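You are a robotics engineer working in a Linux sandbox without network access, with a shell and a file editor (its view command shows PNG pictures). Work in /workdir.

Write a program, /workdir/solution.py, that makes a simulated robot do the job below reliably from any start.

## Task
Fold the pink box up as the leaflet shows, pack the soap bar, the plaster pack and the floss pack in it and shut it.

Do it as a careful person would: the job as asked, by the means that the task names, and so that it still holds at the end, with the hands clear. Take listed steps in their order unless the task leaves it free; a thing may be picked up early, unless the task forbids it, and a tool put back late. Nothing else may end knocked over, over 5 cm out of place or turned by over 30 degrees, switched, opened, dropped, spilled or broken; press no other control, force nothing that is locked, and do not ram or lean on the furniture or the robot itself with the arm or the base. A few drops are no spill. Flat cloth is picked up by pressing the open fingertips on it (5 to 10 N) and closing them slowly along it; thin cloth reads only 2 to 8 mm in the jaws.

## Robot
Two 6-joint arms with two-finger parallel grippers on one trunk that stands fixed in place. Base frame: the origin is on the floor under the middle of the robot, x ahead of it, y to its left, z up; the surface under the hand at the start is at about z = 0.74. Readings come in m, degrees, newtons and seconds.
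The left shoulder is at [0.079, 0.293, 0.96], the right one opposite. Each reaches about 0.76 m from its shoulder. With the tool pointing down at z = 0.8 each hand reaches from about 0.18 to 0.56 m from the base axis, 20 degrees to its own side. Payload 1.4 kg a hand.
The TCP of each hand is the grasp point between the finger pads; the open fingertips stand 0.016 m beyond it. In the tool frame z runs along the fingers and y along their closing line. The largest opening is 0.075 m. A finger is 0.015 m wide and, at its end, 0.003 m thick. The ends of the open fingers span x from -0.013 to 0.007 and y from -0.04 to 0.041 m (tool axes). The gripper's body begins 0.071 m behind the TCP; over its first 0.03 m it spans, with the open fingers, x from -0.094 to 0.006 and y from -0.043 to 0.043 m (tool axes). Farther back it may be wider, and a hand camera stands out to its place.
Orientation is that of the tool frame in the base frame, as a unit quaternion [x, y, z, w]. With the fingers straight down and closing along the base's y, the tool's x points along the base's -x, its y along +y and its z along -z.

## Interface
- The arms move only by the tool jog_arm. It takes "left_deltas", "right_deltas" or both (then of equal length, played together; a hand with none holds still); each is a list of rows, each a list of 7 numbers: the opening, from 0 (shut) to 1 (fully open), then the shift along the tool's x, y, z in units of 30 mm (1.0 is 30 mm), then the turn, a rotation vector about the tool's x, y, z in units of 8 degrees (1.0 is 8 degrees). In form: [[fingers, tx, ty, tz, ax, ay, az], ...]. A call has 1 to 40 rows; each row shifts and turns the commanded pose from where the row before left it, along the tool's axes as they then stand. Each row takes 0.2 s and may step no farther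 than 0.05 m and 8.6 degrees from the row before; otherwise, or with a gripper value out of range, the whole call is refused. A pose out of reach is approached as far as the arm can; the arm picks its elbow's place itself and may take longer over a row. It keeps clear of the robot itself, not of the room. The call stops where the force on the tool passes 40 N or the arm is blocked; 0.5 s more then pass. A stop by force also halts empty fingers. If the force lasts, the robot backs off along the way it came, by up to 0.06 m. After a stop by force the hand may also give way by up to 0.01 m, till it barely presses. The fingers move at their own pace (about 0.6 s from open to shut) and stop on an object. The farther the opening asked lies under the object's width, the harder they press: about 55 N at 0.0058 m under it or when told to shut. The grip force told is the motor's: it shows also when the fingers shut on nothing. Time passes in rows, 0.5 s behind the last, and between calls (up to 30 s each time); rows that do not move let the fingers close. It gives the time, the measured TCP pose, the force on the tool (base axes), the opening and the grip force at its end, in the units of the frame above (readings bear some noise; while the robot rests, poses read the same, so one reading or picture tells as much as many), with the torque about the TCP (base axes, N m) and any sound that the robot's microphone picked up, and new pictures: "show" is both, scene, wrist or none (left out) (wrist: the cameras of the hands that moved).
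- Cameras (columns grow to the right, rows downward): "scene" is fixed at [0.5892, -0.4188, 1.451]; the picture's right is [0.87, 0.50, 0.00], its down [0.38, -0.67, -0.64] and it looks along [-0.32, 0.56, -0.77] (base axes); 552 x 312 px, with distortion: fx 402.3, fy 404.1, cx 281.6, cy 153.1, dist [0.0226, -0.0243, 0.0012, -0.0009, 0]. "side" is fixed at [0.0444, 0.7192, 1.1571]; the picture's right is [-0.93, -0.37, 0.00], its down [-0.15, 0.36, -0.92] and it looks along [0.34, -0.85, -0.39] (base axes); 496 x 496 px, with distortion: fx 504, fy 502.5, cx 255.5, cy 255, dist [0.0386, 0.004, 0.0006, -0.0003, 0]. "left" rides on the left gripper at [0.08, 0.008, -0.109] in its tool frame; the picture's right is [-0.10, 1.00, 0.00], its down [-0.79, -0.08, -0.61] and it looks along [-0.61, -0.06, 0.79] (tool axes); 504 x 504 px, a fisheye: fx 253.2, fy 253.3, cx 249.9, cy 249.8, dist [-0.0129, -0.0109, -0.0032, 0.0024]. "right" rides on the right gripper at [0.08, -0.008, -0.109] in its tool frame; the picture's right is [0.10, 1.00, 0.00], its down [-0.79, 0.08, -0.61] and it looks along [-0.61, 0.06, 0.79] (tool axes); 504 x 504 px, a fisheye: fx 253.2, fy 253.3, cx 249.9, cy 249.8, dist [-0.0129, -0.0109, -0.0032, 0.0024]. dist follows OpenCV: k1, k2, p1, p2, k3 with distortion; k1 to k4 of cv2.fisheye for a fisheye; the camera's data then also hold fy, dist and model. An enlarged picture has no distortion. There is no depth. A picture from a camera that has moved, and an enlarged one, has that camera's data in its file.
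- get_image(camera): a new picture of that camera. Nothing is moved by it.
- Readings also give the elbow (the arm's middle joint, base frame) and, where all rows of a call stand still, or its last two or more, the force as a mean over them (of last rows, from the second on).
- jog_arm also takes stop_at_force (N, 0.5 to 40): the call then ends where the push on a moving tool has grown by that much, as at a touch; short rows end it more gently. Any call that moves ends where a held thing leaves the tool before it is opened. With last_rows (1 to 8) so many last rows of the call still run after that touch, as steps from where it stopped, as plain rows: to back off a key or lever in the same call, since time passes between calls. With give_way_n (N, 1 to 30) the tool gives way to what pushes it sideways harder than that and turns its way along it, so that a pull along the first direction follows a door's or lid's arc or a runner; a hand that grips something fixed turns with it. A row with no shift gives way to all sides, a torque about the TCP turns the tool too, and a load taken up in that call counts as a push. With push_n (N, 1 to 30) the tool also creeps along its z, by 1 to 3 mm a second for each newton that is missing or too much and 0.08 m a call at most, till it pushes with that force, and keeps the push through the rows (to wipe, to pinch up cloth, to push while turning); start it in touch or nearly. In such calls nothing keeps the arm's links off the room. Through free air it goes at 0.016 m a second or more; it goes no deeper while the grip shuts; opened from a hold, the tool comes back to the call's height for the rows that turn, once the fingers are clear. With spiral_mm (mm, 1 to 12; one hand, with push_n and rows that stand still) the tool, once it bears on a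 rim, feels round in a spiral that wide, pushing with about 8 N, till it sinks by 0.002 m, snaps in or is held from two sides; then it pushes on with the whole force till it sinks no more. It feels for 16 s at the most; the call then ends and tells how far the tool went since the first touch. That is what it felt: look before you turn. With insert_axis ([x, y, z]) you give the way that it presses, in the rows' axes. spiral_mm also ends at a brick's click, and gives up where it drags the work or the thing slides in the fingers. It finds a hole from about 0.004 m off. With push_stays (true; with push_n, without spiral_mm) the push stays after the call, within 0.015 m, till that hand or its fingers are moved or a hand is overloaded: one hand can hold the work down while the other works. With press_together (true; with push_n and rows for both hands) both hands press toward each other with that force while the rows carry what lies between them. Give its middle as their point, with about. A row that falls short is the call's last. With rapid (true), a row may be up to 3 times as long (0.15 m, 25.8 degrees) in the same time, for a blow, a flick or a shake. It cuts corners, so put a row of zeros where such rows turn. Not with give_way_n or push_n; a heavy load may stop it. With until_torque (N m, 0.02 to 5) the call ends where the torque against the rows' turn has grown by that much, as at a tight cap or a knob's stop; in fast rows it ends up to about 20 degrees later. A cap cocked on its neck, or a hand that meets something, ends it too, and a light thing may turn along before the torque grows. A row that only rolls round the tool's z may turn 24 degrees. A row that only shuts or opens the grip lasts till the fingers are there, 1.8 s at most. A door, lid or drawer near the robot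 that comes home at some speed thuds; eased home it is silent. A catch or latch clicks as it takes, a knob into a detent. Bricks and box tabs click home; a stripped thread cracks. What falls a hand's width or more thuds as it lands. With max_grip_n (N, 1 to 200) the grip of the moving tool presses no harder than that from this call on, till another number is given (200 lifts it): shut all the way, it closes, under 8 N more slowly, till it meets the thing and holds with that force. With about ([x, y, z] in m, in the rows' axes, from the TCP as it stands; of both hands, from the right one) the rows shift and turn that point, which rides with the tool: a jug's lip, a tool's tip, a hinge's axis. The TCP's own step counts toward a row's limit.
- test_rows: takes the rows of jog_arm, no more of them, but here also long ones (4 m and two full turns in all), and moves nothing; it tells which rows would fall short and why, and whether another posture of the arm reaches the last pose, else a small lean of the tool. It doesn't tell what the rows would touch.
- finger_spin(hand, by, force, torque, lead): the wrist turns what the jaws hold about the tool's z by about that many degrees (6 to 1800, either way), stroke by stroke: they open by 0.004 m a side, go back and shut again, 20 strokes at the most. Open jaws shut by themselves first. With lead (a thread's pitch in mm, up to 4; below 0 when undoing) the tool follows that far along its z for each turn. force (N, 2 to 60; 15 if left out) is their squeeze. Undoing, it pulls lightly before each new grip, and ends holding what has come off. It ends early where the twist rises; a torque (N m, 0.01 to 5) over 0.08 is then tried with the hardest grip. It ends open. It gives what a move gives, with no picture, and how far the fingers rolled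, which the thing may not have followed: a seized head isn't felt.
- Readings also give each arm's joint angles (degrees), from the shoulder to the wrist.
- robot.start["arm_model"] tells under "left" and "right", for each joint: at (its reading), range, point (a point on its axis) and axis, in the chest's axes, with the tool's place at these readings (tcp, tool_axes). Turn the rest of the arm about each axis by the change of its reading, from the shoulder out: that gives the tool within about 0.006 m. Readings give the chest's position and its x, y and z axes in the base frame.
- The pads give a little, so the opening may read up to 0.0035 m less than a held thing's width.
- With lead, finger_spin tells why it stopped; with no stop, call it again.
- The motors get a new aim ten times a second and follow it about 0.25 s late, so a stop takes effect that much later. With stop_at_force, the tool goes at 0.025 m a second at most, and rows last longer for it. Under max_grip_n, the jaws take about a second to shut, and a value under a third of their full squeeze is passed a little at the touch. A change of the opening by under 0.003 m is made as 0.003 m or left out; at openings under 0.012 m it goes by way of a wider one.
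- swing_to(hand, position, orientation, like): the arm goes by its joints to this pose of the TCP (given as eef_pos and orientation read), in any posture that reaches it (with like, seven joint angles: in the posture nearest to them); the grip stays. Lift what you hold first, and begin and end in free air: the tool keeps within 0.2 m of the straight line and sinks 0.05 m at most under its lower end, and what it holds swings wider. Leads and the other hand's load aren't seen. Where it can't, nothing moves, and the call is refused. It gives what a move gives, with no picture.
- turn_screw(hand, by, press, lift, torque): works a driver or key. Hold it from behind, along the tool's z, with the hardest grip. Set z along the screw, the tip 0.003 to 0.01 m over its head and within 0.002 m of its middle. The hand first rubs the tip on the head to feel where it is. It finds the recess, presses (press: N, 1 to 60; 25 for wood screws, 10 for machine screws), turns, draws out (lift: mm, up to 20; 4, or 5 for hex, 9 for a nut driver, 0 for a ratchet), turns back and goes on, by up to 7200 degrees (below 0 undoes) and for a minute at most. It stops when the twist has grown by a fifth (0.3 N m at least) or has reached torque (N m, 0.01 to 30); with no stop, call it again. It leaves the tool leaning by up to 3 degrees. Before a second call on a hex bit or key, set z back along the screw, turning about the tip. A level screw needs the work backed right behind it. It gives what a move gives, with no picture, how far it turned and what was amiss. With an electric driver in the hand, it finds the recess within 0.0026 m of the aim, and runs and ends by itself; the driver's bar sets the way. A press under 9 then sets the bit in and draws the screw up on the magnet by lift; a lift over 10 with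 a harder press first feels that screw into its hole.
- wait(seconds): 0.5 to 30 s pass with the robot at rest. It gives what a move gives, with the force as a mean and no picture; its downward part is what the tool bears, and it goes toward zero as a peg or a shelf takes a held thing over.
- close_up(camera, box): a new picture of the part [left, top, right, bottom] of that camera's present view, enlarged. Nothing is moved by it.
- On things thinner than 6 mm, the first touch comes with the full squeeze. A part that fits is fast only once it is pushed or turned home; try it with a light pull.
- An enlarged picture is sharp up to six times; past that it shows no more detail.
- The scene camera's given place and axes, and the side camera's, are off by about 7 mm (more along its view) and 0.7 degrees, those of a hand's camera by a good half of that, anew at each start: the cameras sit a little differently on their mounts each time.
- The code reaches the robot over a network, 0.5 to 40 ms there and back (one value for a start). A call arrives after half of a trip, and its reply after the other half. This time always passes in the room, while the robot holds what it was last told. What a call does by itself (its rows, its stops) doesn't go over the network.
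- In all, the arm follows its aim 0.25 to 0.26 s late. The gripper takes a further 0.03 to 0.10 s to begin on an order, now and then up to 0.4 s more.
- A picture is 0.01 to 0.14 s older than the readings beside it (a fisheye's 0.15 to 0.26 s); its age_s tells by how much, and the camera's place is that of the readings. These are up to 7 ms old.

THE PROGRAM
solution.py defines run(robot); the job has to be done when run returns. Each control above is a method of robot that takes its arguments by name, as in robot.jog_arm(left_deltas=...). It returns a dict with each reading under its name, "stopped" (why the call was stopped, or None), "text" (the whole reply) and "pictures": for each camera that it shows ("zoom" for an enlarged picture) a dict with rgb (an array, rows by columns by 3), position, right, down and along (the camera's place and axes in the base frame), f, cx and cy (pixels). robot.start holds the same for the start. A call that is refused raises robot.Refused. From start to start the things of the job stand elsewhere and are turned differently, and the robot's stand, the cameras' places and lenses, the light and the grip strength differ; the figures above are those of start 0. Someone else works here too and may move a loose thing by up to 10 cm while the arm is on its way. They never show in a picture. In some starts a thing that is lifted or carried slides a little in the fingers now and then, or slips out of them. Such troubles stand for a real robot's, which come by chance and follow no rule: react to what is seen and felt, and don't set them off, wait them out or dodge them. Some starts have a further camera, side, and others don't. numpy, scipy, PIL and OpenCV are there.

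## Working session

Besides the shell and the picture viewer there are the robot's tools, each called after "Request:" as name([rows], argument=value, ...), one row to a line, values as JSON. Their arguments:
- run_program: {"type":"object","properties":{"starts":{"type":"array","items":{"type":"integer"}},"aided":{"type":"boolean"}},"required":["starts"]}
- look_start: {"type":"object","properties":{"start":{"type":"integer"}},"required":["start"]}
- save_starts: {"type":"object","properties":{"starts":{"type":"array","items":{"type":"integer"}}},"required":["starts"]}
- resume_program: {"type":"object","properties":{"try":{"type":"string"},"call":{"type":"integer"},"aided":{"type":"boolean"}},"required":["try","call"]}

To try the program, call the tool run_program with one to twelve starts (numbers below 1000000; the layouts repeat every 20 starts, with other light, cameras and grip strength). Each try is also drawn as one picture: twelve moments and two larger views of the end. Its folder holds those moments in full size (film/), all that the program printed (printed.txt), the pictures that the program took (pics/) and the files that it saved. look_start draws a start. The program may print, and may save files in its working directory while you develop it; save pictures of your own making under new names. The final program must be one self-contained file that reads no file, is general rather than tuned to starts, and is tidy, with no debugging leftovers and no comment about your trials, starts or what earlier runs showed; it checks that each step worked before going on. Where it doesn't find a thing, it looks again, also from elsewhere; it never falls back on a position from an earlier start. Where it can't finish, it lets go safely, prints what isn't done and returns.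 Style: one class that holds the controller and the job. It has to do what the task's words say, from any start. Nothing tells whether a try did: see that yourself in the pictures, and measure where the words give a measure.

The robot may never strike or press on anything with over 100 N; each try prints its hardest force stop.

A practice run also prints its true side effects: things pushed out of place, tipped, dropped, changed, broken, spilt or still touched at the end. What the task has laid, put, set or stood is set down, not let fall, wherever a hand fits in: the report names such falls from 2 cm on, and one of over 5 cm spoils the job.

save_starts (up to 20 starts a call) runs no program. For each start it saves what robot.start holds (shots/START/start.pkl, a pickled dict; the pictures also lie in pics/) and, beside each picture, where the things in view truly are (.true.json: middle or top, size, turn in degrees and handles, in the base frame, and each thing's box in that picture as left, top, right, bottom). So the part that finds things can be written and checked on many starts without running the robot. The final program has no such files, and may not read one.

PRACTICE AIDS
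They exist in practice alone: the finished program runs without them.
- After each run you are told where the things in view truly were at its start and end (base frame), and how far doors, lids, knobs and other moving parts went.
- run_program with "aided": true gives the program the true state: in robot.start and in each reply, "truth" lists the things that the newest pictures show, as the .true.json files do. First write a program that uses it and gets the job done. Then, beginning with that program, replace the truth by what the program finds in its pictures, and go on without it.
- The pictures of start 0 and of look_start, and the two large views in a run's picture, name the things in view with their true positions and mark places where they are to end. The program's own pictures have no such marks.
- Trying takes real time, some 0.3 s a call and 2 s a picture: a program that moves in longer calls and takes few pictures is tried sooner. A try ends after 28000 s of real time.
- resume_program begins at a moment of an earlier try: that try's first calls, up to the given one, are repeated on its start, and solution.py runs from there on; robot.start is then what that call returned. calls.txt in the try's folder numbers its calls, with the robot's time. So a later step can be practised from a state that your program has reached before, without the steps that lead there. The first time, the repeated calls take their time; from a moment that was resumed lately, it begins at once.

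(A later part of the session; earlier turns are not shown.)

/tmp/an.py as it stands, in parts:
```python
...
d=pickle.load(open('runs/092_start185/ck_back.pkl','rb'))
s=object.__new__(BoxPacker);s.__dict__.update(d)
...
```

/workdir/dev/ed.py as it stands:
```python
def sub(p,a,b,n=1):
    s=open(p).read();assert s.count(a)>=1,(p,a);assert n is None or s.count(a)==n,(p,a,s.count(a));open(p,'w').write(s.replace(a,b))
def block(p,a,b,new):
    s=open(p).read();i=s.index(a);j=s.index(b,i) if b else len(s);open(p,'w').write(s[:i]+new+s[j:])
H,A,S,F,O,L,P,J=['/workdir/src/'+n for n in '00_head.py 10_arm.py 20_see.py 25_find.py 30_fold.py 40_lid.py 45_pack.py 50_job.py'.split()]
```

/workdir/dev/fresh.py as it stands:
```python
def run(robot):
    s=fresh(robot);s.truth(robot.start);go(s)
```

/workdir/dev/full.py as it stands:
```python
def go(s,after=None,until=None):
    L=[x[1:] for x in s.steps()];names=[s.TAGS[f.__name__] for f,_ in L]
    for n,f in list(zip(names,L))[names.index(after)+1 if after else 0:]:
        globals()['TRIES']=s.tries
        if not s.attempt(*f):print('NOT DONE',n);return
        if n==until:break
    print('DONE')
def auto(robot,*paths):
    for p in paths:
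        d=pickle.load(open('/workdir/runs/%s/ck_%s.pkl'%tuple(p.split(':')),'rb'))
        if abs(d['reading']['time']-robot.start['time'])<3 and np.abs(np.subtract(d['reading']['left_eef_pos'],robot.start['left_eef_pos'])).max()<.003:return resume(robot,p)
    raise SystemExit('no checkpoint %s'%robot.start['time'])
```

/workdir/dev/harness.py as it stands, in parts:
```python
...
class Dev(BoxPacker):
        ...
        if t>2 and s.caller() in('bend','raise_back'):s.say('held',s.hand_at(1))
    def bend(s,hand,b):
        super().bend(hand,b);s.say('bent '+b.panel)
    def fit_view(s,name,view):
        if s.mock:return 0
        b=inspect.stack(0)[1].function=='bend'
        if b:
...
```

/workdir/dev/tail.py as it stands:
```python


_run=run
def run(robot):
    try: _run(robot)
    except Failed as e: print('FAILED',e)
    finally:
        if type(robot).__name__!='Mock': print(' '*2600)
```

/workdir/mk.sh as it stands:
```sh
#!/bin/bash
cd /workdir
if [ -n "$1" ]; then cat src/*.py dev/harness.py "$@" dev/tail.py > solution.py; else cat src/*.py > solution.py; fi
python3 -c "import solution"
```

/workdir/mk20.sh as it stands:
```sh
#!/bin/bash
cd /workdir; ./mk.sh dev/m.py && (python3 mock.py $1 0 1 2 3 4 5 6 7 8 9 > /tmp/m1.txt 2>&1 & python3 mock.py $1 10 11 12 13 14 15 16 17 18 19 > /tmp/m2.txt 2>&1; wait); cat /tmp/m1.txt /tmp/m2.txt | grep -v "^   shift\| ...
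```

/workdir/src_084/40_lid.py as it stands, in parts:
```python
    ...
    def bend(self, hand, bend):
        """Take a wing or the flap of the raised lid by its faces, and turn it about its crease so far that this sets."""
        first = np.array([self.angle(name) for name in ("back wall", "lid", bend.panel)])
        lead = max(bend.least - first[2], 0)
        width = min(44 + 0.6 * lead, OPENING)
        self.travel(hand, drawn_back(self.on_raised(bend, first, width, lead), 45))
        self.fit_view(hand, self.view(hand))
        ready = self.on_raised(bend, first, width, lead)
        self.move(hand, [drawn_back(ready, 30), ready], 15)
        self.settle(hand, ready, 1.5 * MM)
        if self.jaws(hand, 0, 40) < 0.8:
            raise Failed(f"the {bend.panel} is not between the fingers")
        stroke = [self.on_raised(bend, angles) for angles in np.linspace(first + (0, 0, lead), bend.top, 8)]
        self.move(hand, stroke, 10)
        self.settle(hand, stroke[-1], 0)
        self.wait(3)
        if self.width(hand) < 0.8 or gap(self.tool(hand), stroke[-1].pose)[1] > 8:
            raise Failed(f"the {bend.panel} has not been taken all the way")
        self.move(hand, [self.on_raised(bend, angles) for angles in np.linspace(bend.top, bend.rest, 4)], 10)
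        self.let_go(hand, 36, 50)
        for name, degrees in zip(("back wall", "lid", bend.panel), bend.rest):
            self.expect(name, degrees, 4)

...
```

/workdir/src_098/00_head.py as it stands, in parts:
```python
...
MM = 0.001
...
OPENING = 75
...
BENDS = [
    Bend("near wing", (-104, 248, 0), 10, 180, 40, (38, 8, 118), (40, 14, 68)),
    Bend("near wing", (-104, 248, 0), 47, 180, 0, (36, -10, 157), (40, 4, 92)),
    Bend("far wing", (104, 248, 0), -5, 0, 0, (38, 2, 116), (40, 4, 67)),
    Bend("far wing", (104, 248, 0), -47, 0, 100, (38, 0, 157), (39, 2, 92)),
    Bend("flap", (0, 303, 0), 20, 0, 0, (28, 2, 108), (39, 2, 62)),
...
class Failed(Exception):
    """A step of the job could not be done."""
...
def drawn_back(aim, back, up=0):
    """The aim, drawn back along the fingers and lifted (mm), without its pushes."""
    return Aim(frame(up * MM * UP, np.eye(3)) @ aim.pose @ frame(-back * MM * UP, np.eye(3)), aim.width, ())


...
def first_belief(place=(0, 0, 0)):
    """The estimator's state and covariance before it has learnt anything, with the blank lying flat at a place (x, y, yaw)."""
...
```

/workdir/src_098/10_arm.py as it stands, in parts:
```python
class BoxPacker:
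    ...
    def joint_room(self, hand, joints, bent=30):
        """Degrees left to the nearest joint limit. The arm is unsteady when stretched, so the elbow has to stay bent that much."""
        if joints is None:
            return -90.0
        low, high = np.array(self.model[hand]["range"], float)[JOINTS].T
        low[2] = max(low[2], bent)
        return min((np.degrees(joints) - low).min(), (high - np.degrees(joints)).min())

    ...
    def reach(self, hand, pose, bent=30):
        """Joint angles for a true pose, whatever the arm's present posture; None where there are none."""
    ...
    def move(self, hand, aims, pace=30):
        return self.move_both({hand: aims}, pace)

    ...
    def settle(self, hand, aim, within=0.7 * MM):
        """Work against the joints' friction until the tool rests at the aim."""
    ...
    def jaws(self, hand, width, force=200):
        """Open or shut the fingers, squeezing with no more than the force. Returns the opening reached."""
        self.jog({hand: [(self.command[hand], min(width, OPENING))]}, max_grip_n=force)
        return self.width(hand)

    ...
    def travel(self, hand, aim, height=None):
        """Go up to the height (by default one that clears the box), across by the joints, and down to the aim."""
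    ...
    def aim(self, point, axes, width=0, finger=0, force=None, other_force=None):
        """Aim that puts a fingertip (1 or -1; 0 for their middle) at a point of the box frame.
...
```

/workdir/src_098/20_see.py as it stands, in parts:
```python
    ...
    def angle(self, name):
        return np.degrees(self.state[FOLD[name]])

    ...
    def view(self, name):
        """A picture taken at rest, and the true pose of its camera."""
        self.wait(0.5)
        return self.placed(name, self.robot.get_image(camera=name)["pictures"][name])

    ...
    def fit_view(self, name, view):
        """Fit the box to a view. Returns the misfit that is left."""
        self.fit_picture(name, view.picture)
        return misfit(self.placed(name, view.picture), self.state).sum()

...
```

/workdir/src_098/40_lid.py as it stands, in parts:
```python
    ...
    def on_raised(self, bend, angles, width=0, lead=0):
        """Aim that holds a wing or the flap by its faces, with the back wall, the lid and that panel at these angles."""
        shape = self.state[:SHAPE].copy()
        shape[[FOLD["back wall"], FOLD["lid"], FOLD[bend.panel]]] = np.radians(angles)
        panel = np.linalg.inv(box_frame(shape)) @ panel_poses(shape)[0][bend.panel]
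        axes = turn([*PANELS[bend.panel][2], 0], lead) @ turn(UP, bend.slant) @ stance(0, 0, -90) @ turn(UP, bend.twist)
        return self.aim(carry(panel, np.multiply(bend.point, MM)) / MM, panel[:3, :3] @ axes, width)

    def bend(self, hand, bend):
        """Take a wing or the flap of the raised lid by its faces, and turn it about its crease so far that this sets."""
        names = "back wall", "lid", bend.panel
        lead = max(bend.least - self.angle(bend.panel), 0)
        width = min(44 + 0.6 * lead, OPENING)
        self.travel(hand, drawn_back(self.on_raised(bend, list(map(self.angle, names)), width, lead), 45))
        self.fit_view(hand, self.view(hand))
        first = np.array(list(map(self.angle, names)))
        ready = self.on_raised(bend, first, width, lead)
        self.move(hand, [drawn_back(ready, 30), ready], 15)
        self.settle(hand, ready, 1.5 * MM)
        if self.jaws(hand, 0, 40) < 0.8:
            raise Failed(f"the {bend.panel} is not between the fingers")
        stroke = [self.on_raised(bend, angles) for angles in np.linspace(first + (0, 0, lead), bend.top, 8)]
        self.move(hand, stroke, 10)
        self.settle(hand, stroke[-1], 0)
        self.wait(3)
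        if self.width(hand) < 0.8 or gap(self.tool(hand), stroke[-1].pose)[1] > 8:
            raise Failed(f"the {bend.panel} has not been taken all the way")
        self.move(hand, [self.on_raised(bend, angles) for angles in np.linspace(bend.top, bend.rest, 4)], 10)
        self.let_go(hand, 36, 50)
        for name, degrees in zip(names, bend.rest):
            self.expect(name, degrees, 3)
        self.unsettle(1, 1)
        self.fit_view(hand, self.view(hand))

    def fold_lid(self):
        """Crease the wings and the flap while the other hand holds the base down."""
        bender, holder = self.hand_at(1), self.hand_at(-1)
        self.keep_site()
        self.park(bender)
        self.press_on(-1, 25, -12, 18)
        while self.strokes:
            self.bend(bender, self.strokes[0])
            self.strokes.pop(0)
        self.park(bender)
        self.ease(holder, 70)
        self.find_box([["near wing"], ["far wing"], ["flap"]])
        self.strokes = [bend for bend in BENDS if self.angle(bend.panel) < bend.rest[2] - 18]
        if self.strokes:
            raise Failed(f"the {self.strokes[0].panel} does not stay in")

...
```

```bash
cd /workdir; python3 - <<'E'
exec(open('dev/ed.py').read())
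sub(L,'''    def bend(self, hand, bend):
''','''    def slanted(self, hand, bend):
        """The stroke, with the hand's slant changed by as little as leaves the arm's joints some room all the way."""
        def room(stroke):
            first = self.angle("back wall"), self.angle("lid"), max(self.angle(stroke.panel), stroke.least)
            aims = [self.on_raised(stroke, angles) for angles in (first, stroke.top, stroke.rest)]
            return min(5, *(self.joint_room(hand, self.reach(hand, aim.pose, 20), 20) for aim in aims))

        return max((bend._replace(slant=bend.slant + change) for change in sorted(range(-20, 21, 4), key=abs)), key=room)

    def bend(self, hand, bend):
''')
sub(L,'self.bend(bender, self.strokes[0])','self.bend(bender, self.slanted(bender, self.strokes[0]))')
sub('dev/harness.py','''    def bend(s,hand,b):
''','''    def bend(s,hand,b):
        if not s.mock:
            o=next(x for x in BENDS if x.top==b.top)
            print('   slant %s %d->%d room'%(b.panel,o.slant,b.slant),[round(s.joint_room(hand,s.reach(hand,s.on_raised(x,b.top).pose,20),20),1) for x in(o,b)],'box',s.state[[0,1,3]]*[1000,1000,57.3])
''')
E
./mk.sh dev/full.py dev/fresh.py; cat lg.sh lgx.sh
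```

```text
#!/bin/bash
# lg.sh RUN [grep -v pattern]
cd /workdir; grep -v '^ *$' runs/$1/printed.txt | sed -E 's/FS(8[89]|9[0-2]) NS(8[89]|9[0-2]) ff(89|9[01]) nf(89|9[01]) //; s/FW(89|90) WT(79|8[0-9]) IW(9[0-9]|10[01]) ?//; s/fb(88|89|9[01]) nb(88|89|9[01]) ?//; s/  +/ /g; s/\[ /[/g' | cut -c1-${W:-200}
#!/bin/bash
# usage: lgx.sh RUN FROM_TAG [pattern]
W=420 ./lg.sh $1 | grep -v 'held thing\|roll_front' | sed -n "/CKPT $2/,\$p" | grep -E "${3:-.}" | sed -e 's/approached as far as the arm can//; s/ F\[[^]]*\]//; s/fb9. nb9. //; s/ hand\[.*//; s/(the readings are.*//; s/ t0)/)/' -e "s/'//g" -e 's/, move, move, move_both, command_for//; s/ w[0-9.]* g[0-9]*//' | cut -c1-${C:-190}
```

Request:
run_program(starts=[213,219], aided=true)

```text
start 213: the program ran to its end; ended at 1381 s after 806 calls; force stops 0; side effects: none; picture: runs/100_start213/film.png
truly, at the start (base frame, m): pink box middle [0.444, -0.187, 0.741], turned 15.0 degrees; soap bar middle [0.65, 0.018, 0.75], turned -101.0 degrees; pink box inside top [0.444, -0.185, 0.743], turned 15.0 degrees; plaster pack middle [0.644, 0.134, 0.749], turned 22.0 degrees; floss pack middle [0.633, -0.109, 0.749], turned -99.0 degrees; pink box left side middle [0.337, -0.217, 0.741], turned to 0.0 degrees (shut 90.0, open 0.0); pink box lid flap middle [0.363, 0.106, 0.741], turned to 0.0 degrees (shut 90.0, open 0.0); pink box left back ear middle [0.309, -0.115, 0.741], turned to 0.0 degrees (shut 90.0, open 0.0); pink box left lid wing middle [0.291, -0.011, 0.741], turned to 0.0 degrees (shut 90.0, open 0.0); pink box lid middle [0.389, 0.013, 0.741], turned to -0.0 degrees (shut 90.0, open 0.0); pink box back wall middle [0.416, -0.085, 0.741], turned to -0.0 degrees (shut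 90.0, open 0.0); pink box left front ear middle [0.366, -0.32, 0.741], turned to -0.0 degrees (shut 90.0, open 0.0); pink box front wall middle [0.472, -0.29, 0.741], turned to -0.0 degrees (shut 90.0, open 0.0); pink box wall top middle [0.48, -0.316, 0.741], turned to -0.0 degrees (shut 90.0, open 0.0); pink box right side middle [0.551, -0.158, 0.741], turned to 0.0 degrees (shut 90.0, open 0.0); pink box right lid wing middle [0.485, 0.043, 0.741], turned to 0.0 degrees (shut 90.0, open 0.0)
truly, at the end (base frame, m): pink box middle [0.416, -0.031, 0.741], turned 12.0 degrees; soap bar middle [0.402, 0.005, 0.753], turned -168.0 degrees; pink box inside top [0.416, -0.029, 0.743], turned 12.0 degrees; plaster pack middle [0.388, -0.059, 0.752], turned 14.0 degrees; floss pack middle [0.46, -0.048, 0.752], turned -78.0 degrees; thread guard middle [0.387, -0.537, 0.762], turned 0.0 degrees; thread guard middle [0.473, -0.537, 0.756], turned 0.0 degrees; guard board middle [0.43, -0.58, 0.752], turned -90.0 degrees; thread guard middle [0.387, -0.623, 0.762], turned 0.0 degrees; pink box left front ear middle [0.377, -0.119, 0.766], turned to 89.6 degrees (shut 90.0, open 0.0); teal t-shirt middle [0.545, 0.513, 0.762], its own corners (two of the hem, then the upper outer ends) [[0.489, 0.467, 0.756], [0.492, 0.499, 0.741], [0.548, 0.484, 0.741], [0.491, 0.616, 0.741]], the middle of its top edge [0.579, 0.528, 0.744], 23% lying open; pink box wall top middle [0.433, -0.108, 0.791], turned to 81.2 degrees (shut 90.0, open 0.0); thread guard middle [0.473, -0.623, 0.756], turned 0.0 degrees; pink box front wall middle [0.433, -0.111, 0.766], turned to 89.5 degrees (shut 90.0, open 0.0); pink box inner wall middle [0.432, -0.104, 0.767], turned to 97.8 degrees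 (shut 90.0, open 0.0); pink box lid flap middle [0.431, -0.099, 0.764], turned to 84.8 degrees (shut 90.0, open 0.0)
truly, parts that move: pink box left side turns from 90 (shut) to 0 (open) degrees: 0 at the start, 0 to 136.5 on the way, 89.7 at the end; pink box lid flap turns from 90 (shut) to 0 (open) degrees: 0 at the start, -13.3 to 109.3 on the way, 84.8 at the end; pink box left back ear turns from 90 (shut) to 0 (open) degrees: 0 at the start, -4.1 to 161.4 on the way, 89.7 at the end; pink box left lid wing turns from 90 (shut) to 0 (open) degrees: 0 at the start, 0 to 154.7 on the way, 90 at the end; pink box lid turns from 90 (shut) to 0 (open) degrees: -0 at the start, -6.3 to 94.9 on the way, 94.9 at the end; pink box back wall turns from 90 (shut) to 0 (open) degrees: -0 at the start, -1.6 to 90.6 on the way, 87.6 at the end; pink box left front ear turns from 90 (shut) to 0 (open) degrees: -0 at the start, -4.1 to 167.8 on the way, 89.6 at the end; pink box front wall turns from 90 (shut) to 0 (open) degrees: -0 at the start, -0.1 to 90.8 on the way, 89.5 at the end

start 219: the program ran to its end; ended at 1094 s after 703 calls; force stops 0; side effects: none; picture: runs/100_start219/film.png
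truly, at the start (base frame, m): pink box middle [0.319, 0.059, 0.741], turned 11.0 degrees; soap bar middle [0.499, 0.205, 0.75], turned 111.0 degrees; pink box inside top [0.319, 0.061, 0.743], turned 11.0 degrees; plaster pack middle [0.512, 0.072, 0.749], turned -91.0 degrees; floss pack middle [0.508, -0.044, 0.749], turned -74.0 degrees; pink box inner wall middle [0.349, -0.1, 0.741], turned to 0.0 degrees (shut 90.0, open 0.0); pink box wall top middle [0.344, -0.073, 0.741], turned to -0.0 degrees (shut 90.0, open 0.0); pink box back wall middle [0.299, 0.164, 0.741], turned to -0.0 degrees (shut 90.0, open 0.0); pink box front wall middle [0.339, -0.045, 0.741], turned to -0.0 degrees (shut 90.0, open 0.0); pink box right back ear middle [0.408, 0.184, 0.741], turned to 0.0 degrees (shut 90.0, open 0.0); pink box lid middle [0.28, 0.263, 0.741], turned to 0.0 degrees (shut 90.0, open 0.0); pink box right lid wing middle [0.378, 0.285, 0.741], turned to 0.0 degrees (shut 90.0, open 0.0); pink box left front ear middle [0.23, -0.067, 0.741], turned to -0.0 degrees (shut 90.0, open 0.0); pink box right side middle [0.428, 0.08, 0.741], turned to 0.0 degrees (shut 90.0, open 0.0); pink box right front ear middle [0.448, -0.025, 0.741], turned to -0.0 degrees (shut 90.0, open 0.0); pink box left back ear middle [0.19, 0.142, 0.741], turned to 0.0 degrees (shut 90.0, open 0.0)
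truly, at the end (base frame, m): pink box middle [0.338, -0.039, 0.741], turned 6.0 degrees; soap bar middle [0.332, 0.003, 0.753], turned -175.0 degrees; pink box inside top [0.338, -0.038, 0.743], turned 6.0 degrees; plaster pack middle [0.304, -0.068, 0.752], turned 7.0 degrees; floss pack middle [0.377, -0.062, 0.752], turned -173.0 degrees; thread guard middle [0.323, -0.387, 0.756], turned 0.0 degrees; thread guard middle [0.237, -0.387, 0.762], turned 0.0 degrees; guard board middle [0.28, -0.43, 0.752], turned -90.0 degrees; thread guard middle [0.323, -0.473, 0.756], turned 0.0 degrees; thread guard middle [0.237, -0.473, 0.762], turned 0.0 degrees; spare wheel middle [0.44, -0.37, 0.752], turned 0.0 degrees; spare wheel middle [0.44, -0.495, 0.752], turned 0.0 degrees; pink box wall top middle [0.347, -0.117, 0.791], turned to 79.9 degrees (shut 90.0, open 0.0); pink box left front ear middle [0.289, -0.123, 0.766], turned to 89.6 degrees (shut 90.0, open 0.0); pink box front wall middle [0.347, -0.121, 0.766], turned to 89.5 degrees (shut 90.0, open 0.0); pink box inner wall middle [0.346, -0.114, 0.768], turned to 99.2 degrees (shut 90.0, open 0.0)
truly, parts that move: pink box inner wall turns from 90 (shut) to 0 (open) degrees: 0 at the start, -0.2 to 126.6 on the way, 99.2 at the end; pink box wall top turns from 90 (shut) to 0 (open) degrees: -0 at the start, -0.3 to 81.6 on the way, 79.9 at the end; pink box back wall turns from 90 (shut) to 0 (open) degrees: -0 at the start, -2.2 to 90.7 on the way, 87.6 at the end; pink box front wall turns from 90 (shut) to 0 (open) degrees: -0 at the start, -0.1 to 90.8 on the way, 89.5 at the end; pink box right back ear turns from 90 (shut) to 0 (open) degrees: 0 at the start, -1.7 to 165.9 on the way, 89.5 at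 the end; pink box lid turns from 90 (shut) to 0 (open) degrees: 0 at the start, -1.8 to 94.9 on the way, 94.9 at the end; pink box right lid wing turns from 90 (shut) to 0 (open) degrees: 0 at the start, 0 to 156.5 on the way, 91.2 at the end; pink box left front ear turns from 90 (shut) to 0 (open) degrees: -0 at the start, -2.8 to 164.8 on the way, 89.6 at the end
```

```bash
cd /workdir; for r in 213 219; do echo == $r; C=200 ./lgx.sh 100_start$r cal 'CKPT|MISHAP|Mishap|slant|bent|held' | head -50; done
```

```text
== 213
103.6 #64 CKPT cal: box(444 -187 15.0) 
406.5 #241 CKPT sides: box(382 -21 1.0) FS79 NS79 ff-1 nf-1 fb-1 nb-1
528.0 #321 CKPT ears: box(403 -19 2.0) FS79 NS80 ff96 nf96 fb94 nb92
725.5 #454 CKPT front: box(412 -9 2.0) 
983.4 #544 held: L[2.1 59.8 91.8] box(418 -38 13.0) BW91 LID30
1010.3 #557 CKPT back: box(418 -38 13.0) BW91 LID13 FL1
 slant near wing 10->10 room [np.float64(50.7), np.float64(50.7)] box [422.5 -50.3 11.4]
1044.4 #581 bent near wing: box(417 -37 13.0) BW39 LID13 nw68 FL1
 slant near wing 47->43 room [-90.0, np.float64(6.0)] box [421.6 -49. 12.1]
1068.7 #600 bent near wing: box(417 -37 13.0) BW42 LID13 nw91 FL-1
 slant far wing -5->-5 room [np.float64(29.1), np.float64(29.1)] box [421.6 -46.8 11.6]
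1096.2 #619 bent far wing: box(417 -36 13.0) BW42 LID13 fw67 nw91 FL-1
 slant far wing -47->-47 room [np.float64(17.5), np.float64(17.5)] box [421.5 -46.9 11.7]
1122.6 #639 bent far wing: box(416 -34 13.0) BW39 LID13 fw92 nw91 FL-1
 slant flap 20->20 room [np.float64(6.9), np.float64(6.9)] box [421.7 -43.9 11.4]
1147.7 #658 bent flap: box(417 -33 12.0) BW39 LID13 fw92 nw91 FL62
1172.1 #669 CKPT lid: box(417 -33 12.0) BW39 LID2 fw92 nw91 FL62
1311.5 #766 CKPT packed: box(417 -34 12.0) BW39 LID2 fw92 nw91 FL62
1380.7 #806 CKPT end: box(416 -31 12.0) BW39 LID95 fw91 nw90 FL85
== 219
100.1 #64 CKPT cal: box(319 59 11.0) 
368.8 #233 CKPT sides: box(384 -9 10.0) FS78 NS79 ff-1 nf-1 fb-1 nb-1
494.1 #310 CKPT ears: box(349 -22 4.0) FS79 NS80 ff94 nf94 fb95 nb92
679.6 #433 CKPT front: box(353 -12 6.0) fb94 nb88 
745.3 #474 held: L[1.3 59.6 90.7] box(344 -42 6.0) BW91 LID30
771.5 #487 CKPT back: box(343 -43 6.0) BW91 LID13 FL1
 slant near wing 10->10 room [np.float64(43.9), np.float64(43.9)] box [340.3 -48.8 3.9]
806.0 #510 bent near wing: box(343 -42 5.0) BW38 LID13 nw68 FL1
 slant near wing 47->43 room [np.float64(3.5), np.float64(7.0)] box [339.4 -48.6 4.2]
830.4 #528 bent near wing: box(341 -42 7.0) BW34 LID13 nw90 FL-1
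 slant far wing -5->-5 room [np.float64(22.4), np.float64(22.4)] box [338.7 -47.5 5.3]
859.4 #548 bent far wing: box(341 -42 7.0) BW40 LID13 fw67 nw90 FL-1
 slant far wing -47->-47 room [np.float64(14.1), np.float64(14.1)] box [338.4 -49.4 5.4]
884.1 #567 bent far wing: box(340 -40 7.0) BW36 LID13 fw92 nw90 FL-1
 slant flap 20->20 room [np.float64(13.7), np.float64(13.7)] box [337.4 -48.9 4.7]
910.7 #587 bent flap: box(340 -40 6.0) BW35 LID13 fw92 nw90 FL61
934.1 #598 CKPT lid: box(340 -40 6.0) BW35 LID7 fw92 nw90 FL61
1023.4 #661 CKPT packed: box(339 -40 6.0) BW35 LID6 fw92 nw90 FL61
1093.9 #703 CKPT end: box(338 -39 6.0) BW35 LID95 fw91 nw90 FL85
```

```bash
cd /workdir; cat > /tmp/an3.py <<'E'
import sys;sys.path.insert(0,'/tmp');sys.path.insert(0,'/workdir')
from an import *
for site in((340,-50,2),(357,-22,6),(420,-45,12),(440,-45,16)):
    s.state,s.covariance=first_belief((site[0]/1000,site[1]/1000,np.radians(site[2])));print(site)
    for i,first in((0,(42,13,40)),(1,(39,13,68)),(2,(42,13,0)),(3,(42,13,100)),(4,(39,5,0))):
        b=BENDS[i];o=[]
        for ch in(-12,-8,-4,0,4,8,12):
            bb=b._replace(slant=b.slant+ch)
            rs=[room('left',drawn_back(s.on_raised(bb,first),45).pose)]+[room('left',s.on_raised(bb,a).pose) for a in list(np.linspace(first,b.top,8))+[b.rest,b.rest]]
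            rs[-1]=room('left',drawn_back(s.on_raised(bb,b.rest),50).pose)
            k=int(np.argmin([r[0] for r in rs]));o.append('%+d: %3.0f/j%d@%d'%(ch,*rs[k],k))
        print('  ',i,' | '.join(o))
E
python3 /tmp/an3.py
```

```text
(340, -50, 2)
   0 -12:  11/j5@0 | -8:  17/j5@0 | -4:  23/j5@0 | +0:  25/j2@1 | +4:  25/j2@1 | +8:  25/j2@1 | +12:  26/j2@1
   1 -12:  16/j3@8 | -8:  12/j3@8 | -4:   8/j3@8 | +0:   5/j3@8 | +4:   2/j3@8 | +8:  -2/j3@8 | +12:  -5/j3@8
   2 -12: -11/j3@0 | -8:   1/j3@0 | -4:  10/j3@0 | +0:  18/j3@0 | +4:  16/j5@8 | +8:  12/j5@8 | +12:   8/j5@8
   3 -12:   1/j3@0 | -8:   5/j3@0 | -4:   8/j3@0 | +0:  12/j3@0 | +4:  11/j5@8 | +8:   9/j5@8 | +12:   6/j5@8
   4 -12:   8/j3@8 | -8:  12/j3@8 | -4:  16/j3@8 | +0:  20/j3@8 | +4:  25/j3@8 | +8:  27/j2@1 | +12:  22/j2@1
(357, -22, 6)
   0 -12:   9/j5@0 | -8:  16/j5@0 | -4:  22/j5@0 | +0:  23/j2@1 | +4:  23/j2@1 | +8:  24/j2@1 | +12:  24/j2@1
   1 -12:  16/j3@8 | -8:  12/j3@8 | -4:   9/j3@8 | +0:   6/j3@8 | +4:   3/j3@8 | +8:  -0/j3@8 | +12:  -3/j3@8
   2 -12:  -8/j3@0 | -8:   2/j3@0 | -4:  10/j3@0 | +0:  18/j3@0 | +4:  14/j5@8 | +8:  10/j5@8 | +12:   5/j5@8
   3 -12:   3/j3@0 | -8:   7/j3@0 | -4:  10/j3@0 | +0:  12/j2@8 | +4:  11/j5@8 | +8:   8/j5@8 | +12:   5/j5@8
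   4 -12:  10/j3@8 | -8:  14/j3@8 | -4:  18/j3@8 | +0:  22/j3@8 | +4:  26/j3@8 | +8:  26/j2@1 | +12:  22/j2@1
(420, -45, 12)
   0 -12:  24/j5@0 | -8:  28/j5@0 | -4:  32/j2@1 | +0:  32/j2@1 | +4:  33/j2@1 | +8:  34/j2@1 | +12:  35/j2@1
   1 -12:  19/j3@8 | -8:  14/j3@8 | -4:  10/j3@8 | +0:   5/j3@8 | +4:   0/j3@8 | +8:  -4/j3@8 | +12:  -8/j3@8
   2 -12: -90/j9@0 | -8:  -1/j3@0 | -4:  10/j3@0 | +0:  19/j3@0 | +4:  28/j3@0 | +8:  26/j5@8 | +12:  23/j5@8
   3 -12: -90/j9@0 | -8: -14/j3@0 | -4:  -5/j3@0 | +0:   1/j3@0 | +4:   5/j3@0 | +8:  10/j3@0 | +12:  13/j5@8
   4 -12:  -3/j3@8 | -8:   1/j3@8 | -4:   5/j3@8 | +0:   9/j3@8 | +4:  14/j3@8 | +8:  18/j3@8 | +12:  23/j3@8
(440, -45, 16)
   0 -12:  31/j5@0 | -8:  34/j2@1 | -4:  34/j2@1 | +0:  35/j2@1 | +4:  36/j2@1 | +8:  37/j2@1 | +12:  39/j2@1
   1 -12:  25/j3@8 | -8:  19/j3@8 | -4:  13/j3@8 | +0:   8/j3@8 | +4:   3/j3@8 | +8:  -2/j3@8 | +12:  -7/j3@8
   2 -12: -90/j9@0 | -8:   4/j3@0 | -4:  14/j3@0 | +0:  23/j3@0 | +4:  31/j3@0 | +8:  32/j5@8 | +12:  29/j5@8
   3 -12: -90/j9@0 | -8: -90/j9@0 | -4: -16/j3@0 | +0:  -5/j3@0 | +4:   2/j3@0 | +8:   7/j3@0 | +12:  12/j3@0
   4 -12:  -8/j3@8 | -8:  -4/j3@8 | -4:  -0/j3@8 | +0:   4/j3@8 | +4:   8/j3@8 | +8:  12/j3@8 | +12:  17/j3@8
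```

```bash
cd /workdir; python3 - <<'E'
exec(open('dev/ed.py').read())
block(L,'    def slanted(self, hand, bend):','        self.move(hand, stroke, 10)','''    def astride(self, bend):
        """Aim that sets the open fingers about the panel as it stands, turned ahead where the arm cannot match its angle."""
        lead = max(bend.least - self.angle(bend.panel), 0)
        return self.on_raised(bend, list(map(self.angle, ("back wall", "lid", bend.panel))), min(44 + 0.6 * lead, OPENING), lead)

    def stroke(self, bend):
        first = self.angle("back wall"), self.angle("lid"), max(self.angle(bend.panel), bend.least)
        return [self.on_raised(bend, angles) for angles in np.linspace(first, bend.top, 8)]

    def slanted(self, hand, bend):
        """The bend, with the hand's slant changed by as little as leaves the arm's joints some room all the way."""
        def room(choice):
            aims = [drawn_back(self.astride(choice), back) for back in (45, 0)] + self.stroke(choice)[::7]
            return min(5, *(self.joint_room(hand, self.reach(hand, aim.pose, 20), 20) for aim in aims))

        return max((bend._replace(slant=bend.slant + change) for change in sorted(range(-16, 17, 4), key=abs)), key=room)

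    def bend(self, hand, bend):
        """Take a wing or the flap of the raised lid by its faces, and turn it about its crease so far that this sets."""
        self.travel(hand, drawn_back(self.astride(bend), 45))
        self.fit_view(hand, self.view(hand))
        ready, stroke = self.astride(bend), self.stroke(bend)
        self.move(hand, [drawn_back(ready, 30), ready], 15)
        self.settle(hand, ready, 1.5 * MM)
        if self.jaws(hand, 0, 40) < 0.8:
            raise Failed(f"the {bend.panel} is not between the fingers")
''')
sub(L,'for name, degrees in zip(names, bend.rest):','for name, degrees in zip(("back wall", "lid", bend.panel), bend.rest):')
E
sed -n '/def on_raised/,/def fold_lid/p' src/40_lid.py; cat dev/ed.py
```

```text
    def on_raised(self, bend, angles, width=0, lead=0):
        """Aim that holds a wing or the flap by its faces, with the back wall, the lid and that panel at these angles."""
        shape = self.state[:SHAPE].copy()
        shape[[FOLD["back wall"], FOLD["lid"], FOLD[bend.panel]]] = np.radians(angles)
        panel = np.linalg.inv(box_frame(shape)) @ panel_poses(shape)[0][bend.panel]
        axes = turn([*PANELS[bend.panel][2], 0], lead) @ turn(UP, bend.slant) @ stance(0, 0, -90) @ turn(UP, bend.twist)
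        return self.aim(carry(panel, np.multiply(bend.point, MM)) / MM, panel[:3, :3] @ axes, width)

    def astride(self, bend):
        """Aim that sets the open fingers about the panel as it stands, turned ahead where the arm cannot match its angle."""
        lead = max(bend.least - self.angle(bend.panel), 0)
        return self.on_raised(bend, list(map(self.angle, ("back wall", "lid", bend.panel))), min(44 + 0.6 * lead, OPENING), lead)

    def stroke(self, bend):
        first = self.angle("back wall"), self.angle("lid"), max(self.angle(bend.panel), bend.least)
        return [self.on_raised(bend, angles) for angles in np.linspace(first, bend.top, 8)]

    def slanted(self, hand, bend):
        """The bend, with the hand's slant changed by as little as leaves the arm's joints some room all the way."""
        def room(choice):
            aims = [drawn_back(self.astride(choice), back) for back in (45, 0)] + self.stroke(choice)[::7]
            return min(5, *(self.joint_room(hand, self.reach(hand, aim.pose, 20), 20) for aim in aims))

        return max((bend._replace(slant=bend.slant + change) for change in sorted(range(-16, 17, 4), key=abs)), key=room)

    def bend(self, hand, bend):
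        """Take a wing or the flap of the raised lid by its faces, and turn it about its crease so far that this sets."""
        self.travel(hand, drawn_back(self.astride(bend), 45))
        self.fit_view(hand, self.view(hand))
        ready, stroke = self.astride(bend), self.stroke(bend)
        self.move(hand, [drawn_back(ready, 30), ready], 15)
        self.settle(hand, ready, 1.5 * MM)
        if self.jaws(hand, 0, 40) < 0.8:
            raise Failed(f"the {bend.panel} is not between the fingers")
        self.move(hand, stroke, 10)
        self.settle(hand, stroke[-1], 0)
        self.wait(3)
        if self.width(hand) < 0.8 or gap(self.tool(hand), stroke[-1].pose)[1] > 8:
            raise Failed(f"the {bend.panel} has not been taken all the way")
        self.move(hand, [self.on_raised(bend, angles) for angles in np.linspace(bend.top, bend.rest, 4)], 10)
        self.let_go(hand, 36, 50)
        for name, degrees in zip(("back wall", "lid", bend.panel), bend.rest):
            self.expect(name, degrees, 3)
        self.unsettle(1, 1)
        self.fit_view(hand, self.view(hand))

    def fold_lid(self):
def sub(p,a,b,n=1):
    s=open(p).read();assert s.count(a)>=1,(p,a);assert n is None or s.count(a)==n,(p,a,s.count(a));open(p,'w').write(s.replace(a,b))
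def block(p,a,b,new):
    s=open(p).read();i=s.index(a);j=s.index(b,i) if b else len(s);open(p,'w').write(s[:i]+new+s[j:])
H,A,S,F,O,L,P,J=['/workdir/src/'+n for n in '00_head.py 10_arm.py 20_see.py 25_find.py 30_fold.py 40_lid.py 45_pack.py 50_job.py'.split()]
```

```bash
cd /workdir; cat > dev/a1.py <<'E'
def run(robot):
    s=auto(robot,'100_start213:back','100_start219:back');s.verbose=1;s.tries=2
    ch={1:-12,3:8,4:12,0:0,2:4} if s.state[0]>.39 else {1:-16,3:-4,4:-8,0:4,2:-4}
    s.slanted=lambda h,b:b._replace(slant=b.slant+ch[BENDS.index(b)])
    go(s,'back','lid')
E
./mk.sh dev/full.py dev/a1.py
```

```text
(no output)
```

Request:
resume_program(try="100_start213", call=557, aided=true)

```text
start 213: the program crashed; ended at 1174 s after 115 calls; force stops 0; side effects: none; picture: runs/101_start213/film.png
truly, at the start (base frame, m): pink box middle [0.444, -0.187, 0.741], turned 15.0 degrees; soap bar middle [0.65, 0.018, 0.75], turned -101.0 degrees; pink box inside top [0.444, -0.185, 0.743], turned 15.0 degrees; plaster pack middle [0.644, 0.134, 0.749], turned 22.0 degrees; floss pack middle [0.633, -0.109, 0.749], turned -99.0 degrees; pink box left side middle [0.337, -0.217, 0.741], turned to 0.0 degrees (shut 90.0, open 0.0); pink box lid flap middle [0.363, 0.106, 0.741], turned to 0.0 degrees (shut 90.0, open 0.0); pink box left back ear middle [0.309, -0.115, 0.741], turned to 0.0 degrees (shut 90.0, open 0.0); pink box left lid wing middle [0.291, -0.011, 0.741], turned to 0.0 degrees (shut 90.0, open 0.0); pink box lid middle [0.389, 0.013, 0.741], turned to -0.0 degrees (shut 90.0, open 0.0); pink box back wall middle [0.416, -0.085, 0.741], turned to -0.0 degrees (shut 90.0, open 0.0); pink box left front ear middle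 [0.366, -0.32, 0.741], turned to -0.0 degrees (shut 90.0, open 0.0); pink box front wall middle [0.472, -0.29, 0.741], turned to -0.0 degrees (shut 90.0, open 0.0); pink box wall top middle [0.48, -0.316, 0.741], turned to -0.0 degrees (shut 90.0, open 0.0); pink box right side middle [0.551, -0.158, 0.741], turned to 0.0 degrees (shut 90.0, open 0.0); pink box right lid wing middle [0.485, 0.043, 0.741], turned to 0.0 degrees (shut 90.0, open 0.0)
truly, at the end (base frame, m): pink box middle [0.415, -0.034, 0.741], turned 14.0 degrees; soap bar middle [0.555, -0.01, 0.75], turned -164.0 degrees; pink box inside top [0.415, -0.033, 0.743], turned 14.0 degrees; plaster pack middle [0.615, 0.186, 0.749], turned -13.0 degrees; floss pack middle [0.58, -0.11, 0.749], turned -101.0 degrees; pink box lid flap middle [0.359, 0.191, 0.89], turned to 61.5 degrees (shut 90.0, open 0.0); thread guard middle [0.387, -0.537, 0.762], turned 0.0 degrees; pink box lid middle [0.372, 0.14, 0.82], turned to 5.0 degrees (shut 90.0, open 0.0); pink box left lid wing middle [0.295, 0.11, 0.837], turned to 90.0 degrees (shut 90.0, open 0.0); thread guard middle [0.473, -0.537, 0.756], turned 0.0 degrees; guard board middle [0.43, -0.58, 0.752], turned -90.0 degrees; pink box right lid wing middle [0.453, 0.15, 0.837], turned to 91.6 degrees (shut 90.0, open 0.0); thread guard middle [0.387, -0.623, 0.762], turned 0.0 degrees; pink box left front ear middle [0.378, -0.124, 0.767], turned to 89.6 degrees (shut 90.0, open 0.0); pink box wall top middle [0.434, -0.11, 0.791], turned to 81.3 degrees (shut 90.0, open 0.0); teal t-shirt middle [0.545, 0.513, 0.762], its own corners (two of the hem, then the upper outer ends) [[0.489, 0.467, 0.756], [0.492, 0.499, 0.741], [0.548, 0.484, 0.741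], [0.491, 0.616, 0.741]], the middle of its top edge [0.579, 0.528, 0.744], 23% lying open
truly, parts that move: pink box left side turns from 90 (shut) to 0 (open) degrees: 0 at the start, 0 to 136.5 on the way, 88.8 at the end; pink box lid flap turns from 90 (shut) to 0 (open) degrees: 0 at the start, -10.8 to 106.9 on the way, 61.5 at the end; pink box left back ear turns from 90 (shut) to 0 (open) degrees: 0 at the start, -4.1 to 161.4 on the way, 92 at the end; pink box left lid wing turns from 90 (shut) to 0 (open) degrees: 0 at the start, 0 to 153.6 on the way, 90 at the end; pink box lid turns from 90 (shut) to 0 (open) degrees: -0 at the start, -3.5 to 30.5 on the way, 5 at the end; pink box back wall turns from 90 (shut) to 0 (open) degrees: -0 at the start, -1.6 to 90.6 on the way, 35.9 at the end; pink box left front ear turns from 90 (shut) to 0 (open) degrees: -0 at the start, -4.1 to 167.8 on the way, 89.6 at the end; pink box front wall turns from 90 (shut) to 0 (open) degrees: -0 at the start, -0.1 to 90.8 on the way, 89.5 at the end
                                                                                                                                                                                                                                                                                                                                                                                                                                                                                                                                                                                                                                                                                                                                                                                                                                                                                                                                                                                                                                                                                                                                                                                                                                                                                                                                                                                 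                                                                                                                                                                                                                                                                                                                            
Traceback (most recent call last):
  File "solution.py", line 2127, in run
    try: _run(robot)
         ~~~~^^^^^^^
  File "solution.py", line 2122, in run
    go(s,'back','lid')
    ~~^^^^^^^^^^^^^^^^
  File "solution.py", line 2110, in go
    if not s.attempt(*f):print('NOT DONE',n);return
           ~~~~~~~~~^^^^
  File "solution.py", line 2048, in attempt
    if r:s.ckpt(s.TAGS[step.__name__])
         ~~~~~~^^^^^^^^^^^^^^^^^^^^^^^
  File "solution.py", line 2091, in ckpt
    pickle.dump(d,open('ck_%s.pkl'%tag,'wb'))
    ~~~~~~~~~~~^^^^^^^^^^^^^^^^^^^^^^^^^^^^^^
AttributeError: Can't get local object 'run.<locals>.<lambda>'
```

Request:
resume_program(try="100_start219", call=487, aided=true)

```text
start 219: the program crashed; ended at 932 s after 110 calls; force stops 0; side effects: none; picture: runs/102_start219/film.png
truly, at the start (base frame, m): pink box middle [0.319, 0.059, 0.741], turned 11.0 degrees; soap bar middle [0.499, 0.205, 0.75], turned 111.0 degrees; pink box inside top [0.319, 0.061, 0.743], turned 11.0 degrees; plaster pack middle [0.512, 0.072, 0.749], turned -91.0 degrees; floss pack middle [0.508, -0.044, 0.749], turned -74.0 degrees; pink box inner wall middle [0.349, -0.1, 0.741], turned to 0.0 degrees (shut 90.0, open 0.0); pink box wall top middle [0.344, -0.073, 0.741], turned to -0.0 degrees (shut 90.0, open 0.0); pink box back wall middle [0.299, 0.164, 0.741], turned to -0.0 degrees (shut 90.0, open 0.0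); pink box front wall middle [0.339, -0.045, 0.741], turned to -0.0 degrees (shut 90.0, open 0.0); pink box right back ear middle [0.408, 0.184, 0.741], turned to 0.0 degrees (shut 90.0, open 0.0); pink box lid middle [0.28, 0.263, 0.741], turned to 0.0 degrees (shut 90.0, open 0.0); pink box right lid wing middle [0.378, 0.285, 0.741], turned to 0.0 degrees (shut 90.0, open 0.0); pink box left front ear middle [0.23, -0.067, 0.741], turned to -0.0 degrees (shut 90.0, open 0.0); pink box right side middle [0.428, 0.08, 0.741], turned to 0.0 degrees (shut 90.0, open 0.0); pink box right front ear middle [0.448, -0.025, 0.741], turned to -0.0 degrees (shut 90.0, open 0.0); pink box left back ear middle [0.19, 0.142, 0.741], turned to 0.0 degrees (shut 90.0, open 0.0)
truly, at the end (base frame, m): pink box middle [0.341, -0.039, 0.741], turned 5.0 degrees; soap bar middle [0.503, 0.204, 0.75], turned 106.0 degrees; pink box inside top [0.341, -0.037, 0.743], turned 5.0 degrees; plaster pack middle [0.512, 0.072, 0.749], turned -91.0 degrees; floss pack middle [0.51, -0.044, 0.749], turned -76.0 degrees; thread guard middle [0.323, -0.387, 0.756], turned 0.0 degrees; pink box lid flap middle [0.321, 0.191, 0.892], turned to 62.0 degrees (shut 90.0, open 0.0); thread guard middle [0.237, -0.387, 0.762], turned 0.0 degrees; thread guard middle [0.323, -0.473, 0.756], turned 0.0 degrees; guard board middle [0.28, -0.43, 0.752], turned -90.0 degrees; thread guard middle [0.237, -0.473, 0.762], turned 0.0 degrees; spare wheel middle [0.44, -0.37, 0.752], turned 0.0 degrees; spare wheel middle [0.44, -0.495, 0.752], turned 0.0 degrees; pink box lid middle [0.325, 0.138, 0.822], turned to 2.0 degrees (shut 90.0, open 0.0); pink box left lid wing middle [0.245, 0.121, 0.839],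 turned to 90.6 degrees (shut 90.0, open 0.0); pink box right lid wing middle [0.407, 0.135, 0.839], turned to 91.8 degrees (shut 90.0, open 0.0)
truly, parts that move: pink box inner wall turns from 90 (shut) to 0 (open) degrees: 0 at the start, -0.2 to 126.6 on the way, 99.2 at the end; pink box wall top turns from 90 (shut) to 0 (open) degrees: -0 at the start, -0.3 to 81.6 on the way, 79.9 at the end; pink box back wall turns from 90 (shut) to 0 (open) degrees: -0 at the start, -2.2 to 90.7 on the way, 38.8 at the end; pink box front wall turns from 90 (shut) to 0 (open) degrees: -0 at the start, -0.1 to 90.8 on the way, 89.5 at the end; pink box right back ear turns from 90 (shut) to 0 (open) degrees: 0 at the start, -1.7 to 165.9 on the way, 94.4 at the end; pink box lid turns from 90 (shut) to 0 (open) degrees: 0 at the start, -6.2 to 29.7 on the way, 2 at the end; pink box right lid wing turns from 90 (shut) to 0 (open) degrees: 0 at the start, 0 to 156.8 on the way, 91.8 at the end; pink box left front ear turns from 90 (shut) to 0 (open) degrees: -0 at the start, -2.8 to 164.8 on the way, 89.6 at the end
                                                                                                                                                                                                                                                                                                                                                                                                                                                                                                                                                                                                                                                                                                                                                                                                                                                                                                                                                                                                                                                                                                                                                                                                                                                                                                                   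                                                                                                                                                                                                                                                                                                                                                                                          
Traceback (most recent call last):
  File "solution.py", line 2127, in run
    try: _run(robot)
         ~~~~^^^^^^^
  File "solution.py", line 2122, in run
    go(s,'back','lid')
    ~~^^^^^^^^^^^^^^^^
  File "solution.py", line 2110, in go
    if not s.attempt(*f):print('NOT DONE',n);return
           ~~~~~~~~~^^^^
  File "solution.py", line 2048, in attempt
    if r:s.ckpt(s.TAGS[step.__name__])
         ~~~~~~^^^^^^^^^^^^^^^^^^^^^^^
  File "solution.py", line 2091, in ckpt
    pickle.dump(d,open('ck_%s.pkl'%tag,'wb'))
    ~~~~~~~~~~~^^^^^^^^^^^^^^^^^^^^^^^^^^^^^^
AttributeError: Can't get local object 'run.<locals>.<lambda>'
```

```bash
cd /workdir; for r in 101_start213 102_start219; do W=170 ./lg.sh $r | grep -E 'slant|bent|MISHAP|Mishap' | sed 's/np.float64//g' | head -14; done; ./mk20.sh - | cut -c1-150; ./mk.sh; python3 dev/unused.py; wc -l solution.py; awk 'length>140' solution.py | wc -l
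```

```text
 slant near wing 10->10 room [(50.6), (50.6)] box [422.5 -50.1 11.3]
1046.1 #583 bent near wing: box(417 -37 14.0 t0) fb94 nb92 BW37 LID13 nw68 FL1
 slant near wing 47->35 room [(2.5), (17.8)] box [421.8 -48.9 12.9]
1070.0 #602 bent near wing: box(416 -38 15.0 t0) fb94 nb92 BW39 LID13 nw90 FL-1
 slant far wing -5->-1 room [(31.4), (29.2)] box [421.3 -47.6 13.2]
1098.5 #623 bent far wing: box(416 -38 15.0 t0) fb94 nb92 BW41 LID13 fw67 nw90 FL-1
 slant far wing -47->-39 room [(19.0), (15.5)] box [420.1 -46.9 13. ]
1124.1 #642 bent far wing: box(415 -35 14.0 t0) fb94 nb92 BW38 LID13 fw92 nw90 FL-1
 slant flap 20->32 room [(4.9), (18.0)] box [420.8 -44.3 13.3]
1149.1 #661 bent flap: box(415 -34 14.0 t0) fb94 nb92 BW36 LID13 fw92 nw90 FL62
 slant near wing 10->14 room [(43.8), (43.1)] box [340. -49.2 3.9]
808.1 #512 bent near wing: box(343 -42 5.0 t0) fb94 nb92 BW38 LID13 nw68 FL1
 slant near wing 47->31 room [(3.9), (19.0)] box [340.5 -47. 4.9]
831.5 #530 bent near wing: box(342 -41 6.0 t0) fb94 nb92 BW39 LID13 nw91 FL-1
 slant far wing -5->-9 room [(20.9), (23.9)] box [339.1 -46. 4.5]
859.6 #550 bent far wing: box(342 -41 6.0 t0) fb94 nb92 BW42 LID13 fw67 nw91 FL-1
 slant far wing -47->-51 room [(14.4), (14.8)] box [339.9 -47.9 4.3]
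884.4 #568 bent far wing: box(341 -39 5.0 t0) fb94 nb92 BW39 LID13 fw92 nw91 FL-1
 slant flap 20->12 room [(15.0), (7.2)] box [339.6 -46.8 3.9]
909.4 #586 bent flap: box(341 -39 5.0 t0) fb94 nb92 BW39 LID13 fw92 nw91 FL62

0 D so(506 173 87) S 1(355 -30 4) S 1(340 -35 3){'hh': (208, 'calibrate'), 'wh': (229, 'calibrate'), 'fh': (283, 'calibrate'), 'uh': (235, 'calibrate'
1 D fl(504 -157 -81) S 1(355 45 176) S 1(340 65 176){'hh': (148, 'go_over'), 'wh': (178, 'put_in'), 'fh': (211, 'put_in'), 'uh': (205, 'put_in')} mock
2 D fl(505 -121 -79) S 1(365 -30 0) S 1(345 -50 4){'hh': (190, 'calibrate'), 'wh': (200, 'calibrate'), 'fh': (219, 'calibrate'), 'uh': (140, 'calibrat
3 D pl(494 -45 -83) D fl(495 -157 -116) S 1(350 -30 2) S 1(340 -50 3){'hh': (192, 'calibrate'), 'wh': (203, 'calibrate'), 'fh': (260, 'calibrate'), 'u
4 D [ (440 -30 0) S -1(375 -30 0) S 1(395 -30 0) S 1(410 -50 13) D pl(541 60 -70) D fl(571 -140 -108) D so(577 144 -66){'hh': (126, 'put_in'), 'wh': (
5 S 1(365 -30 0) S 1(360 -50 6){'hh': (140, 'park'), 'wh': (175, 'put_in'), 'fh': (207, 'park'), 'uh': (213, 'put_in')} mock time 562
6 D fl(499 -120 -66) S 1(355 -45 6) S 1(340 -50 2){'hh': (150, 'park'), 'wh': (179, 'put_in'), 'fh': (212, 'put_in'), 'uh': (216, 'calibrate')} mock t
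7 D fl(491 -178 -124) S 1(350 0 4) S 1(340 -30 2){'hh': (165, 'park'), 'wh': (199, 'put_in'), 'fh': (232, 'put_in'), 'uh': (239, 'put_in')} mock time 
8 D fl(576 -118 55) S -1(365 -30 0) S 1(360 -50 6) D pl(544 36 -73) D so(555 198 -83){'hh': (139, 'park'), 'wh': (173, 'put_in'), 'fh': (206, 'park'),
9 S -1(365 -30 0) S 1(360 -50 6) D fl(547 -34 -113) D pl(551 64 -76) D so(572 194 -78){'hh': (140, 'park'), 'wh': (175, 'put_in'), 'fh': (207, 'park')
10 D [ (355 -30 2) S 1(360 -50 6) D pl(531 -100 -90) D so(504 44 -102){'hh': (165, 'calibrate'), 'wh': (194, 'calibrate'), 'fh': (241, 'calibrate'), '
11 D [ (440 -30 0) S -1(375 -30 0) S 1(395 -30 0) S 1(410 -50 13) D pl(586 -80 -130) D so(590 125 -55){'hh': (191, 'put_in'), 'wh': (249, 'put_in'), '
12 S 1(355 -30 4) D pl(503 58 -95) S 1(340 -50 2){'hh': (150, 'park'), 'wh': (179, 'put_in'), 'fh': (212, 'put_in'), 'uh': (221, 'put_in')} mock time 
13 D [ (440 -30 0) S -1(375 -30 0) S 1(395 -30 0) S 1(410 -50 13) D fl(588 -139 -119) D so(545 18 -141)MOCK: limit w left [544.4 36.2 833.8] [ 25.5 70
14 S 1(355 -30 0) S 1(340 -65 4){'hh': (183, 'calibrate'), 'wh': (208, 'calibrate'), 'fh': (262, 'park'), 'uh': (180, 'calibrate')} mock time 563
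15 S -1(375 -30 0) S 1(395 -30 0) S 1(410 -50 13) D pl(580 -111 -117) D so(559 71 -72) D fl(547 -261 -77){'hh': (184, 'calibrate'), 'wh': (222, 'calib
16 D fl(501 -211 -110) D [ (355 -30 2) S 1(360 -50 6) D pl(526 -90 -88) D so(507 71 -108){'hh': (196, 'drag_blank'), 'wh': (225, 'drag_blank'), 'fh': 
17 D fl(491 -231 -68) S 1(365 -15 4) S 1(350 -50 5){'hh': (206, 'park'), 'wh': (241, 'calibrate'), 'fh': (271, 'park'), 'uh': (255, 'calibrate')} mock
18 S 1(365 -30 0) S 1(360 -50 6) D pl(526 4 -79){'hh': (140, 'park'), 'wh': (173, 'put_in'), 'fh': (206, 'park'), 'uh': (212, 'put_in')} mock time 575
19 S 1(355 -45 6){'hh': (145, 'park'), 'wh': (178, 'put_in'), 'fh': (211, 'park'), 'uh': (215, 'put_in')} mock time 552
unused var match score
unused var match score
unused def run
unused def __init__
1958 solution.py
0
```

```bash
cd /workdir; ./mk.sh; cp -r src src_103; cp solution.py final_103.py; grep -c "class Dev" solution.py
```

```text
0
```

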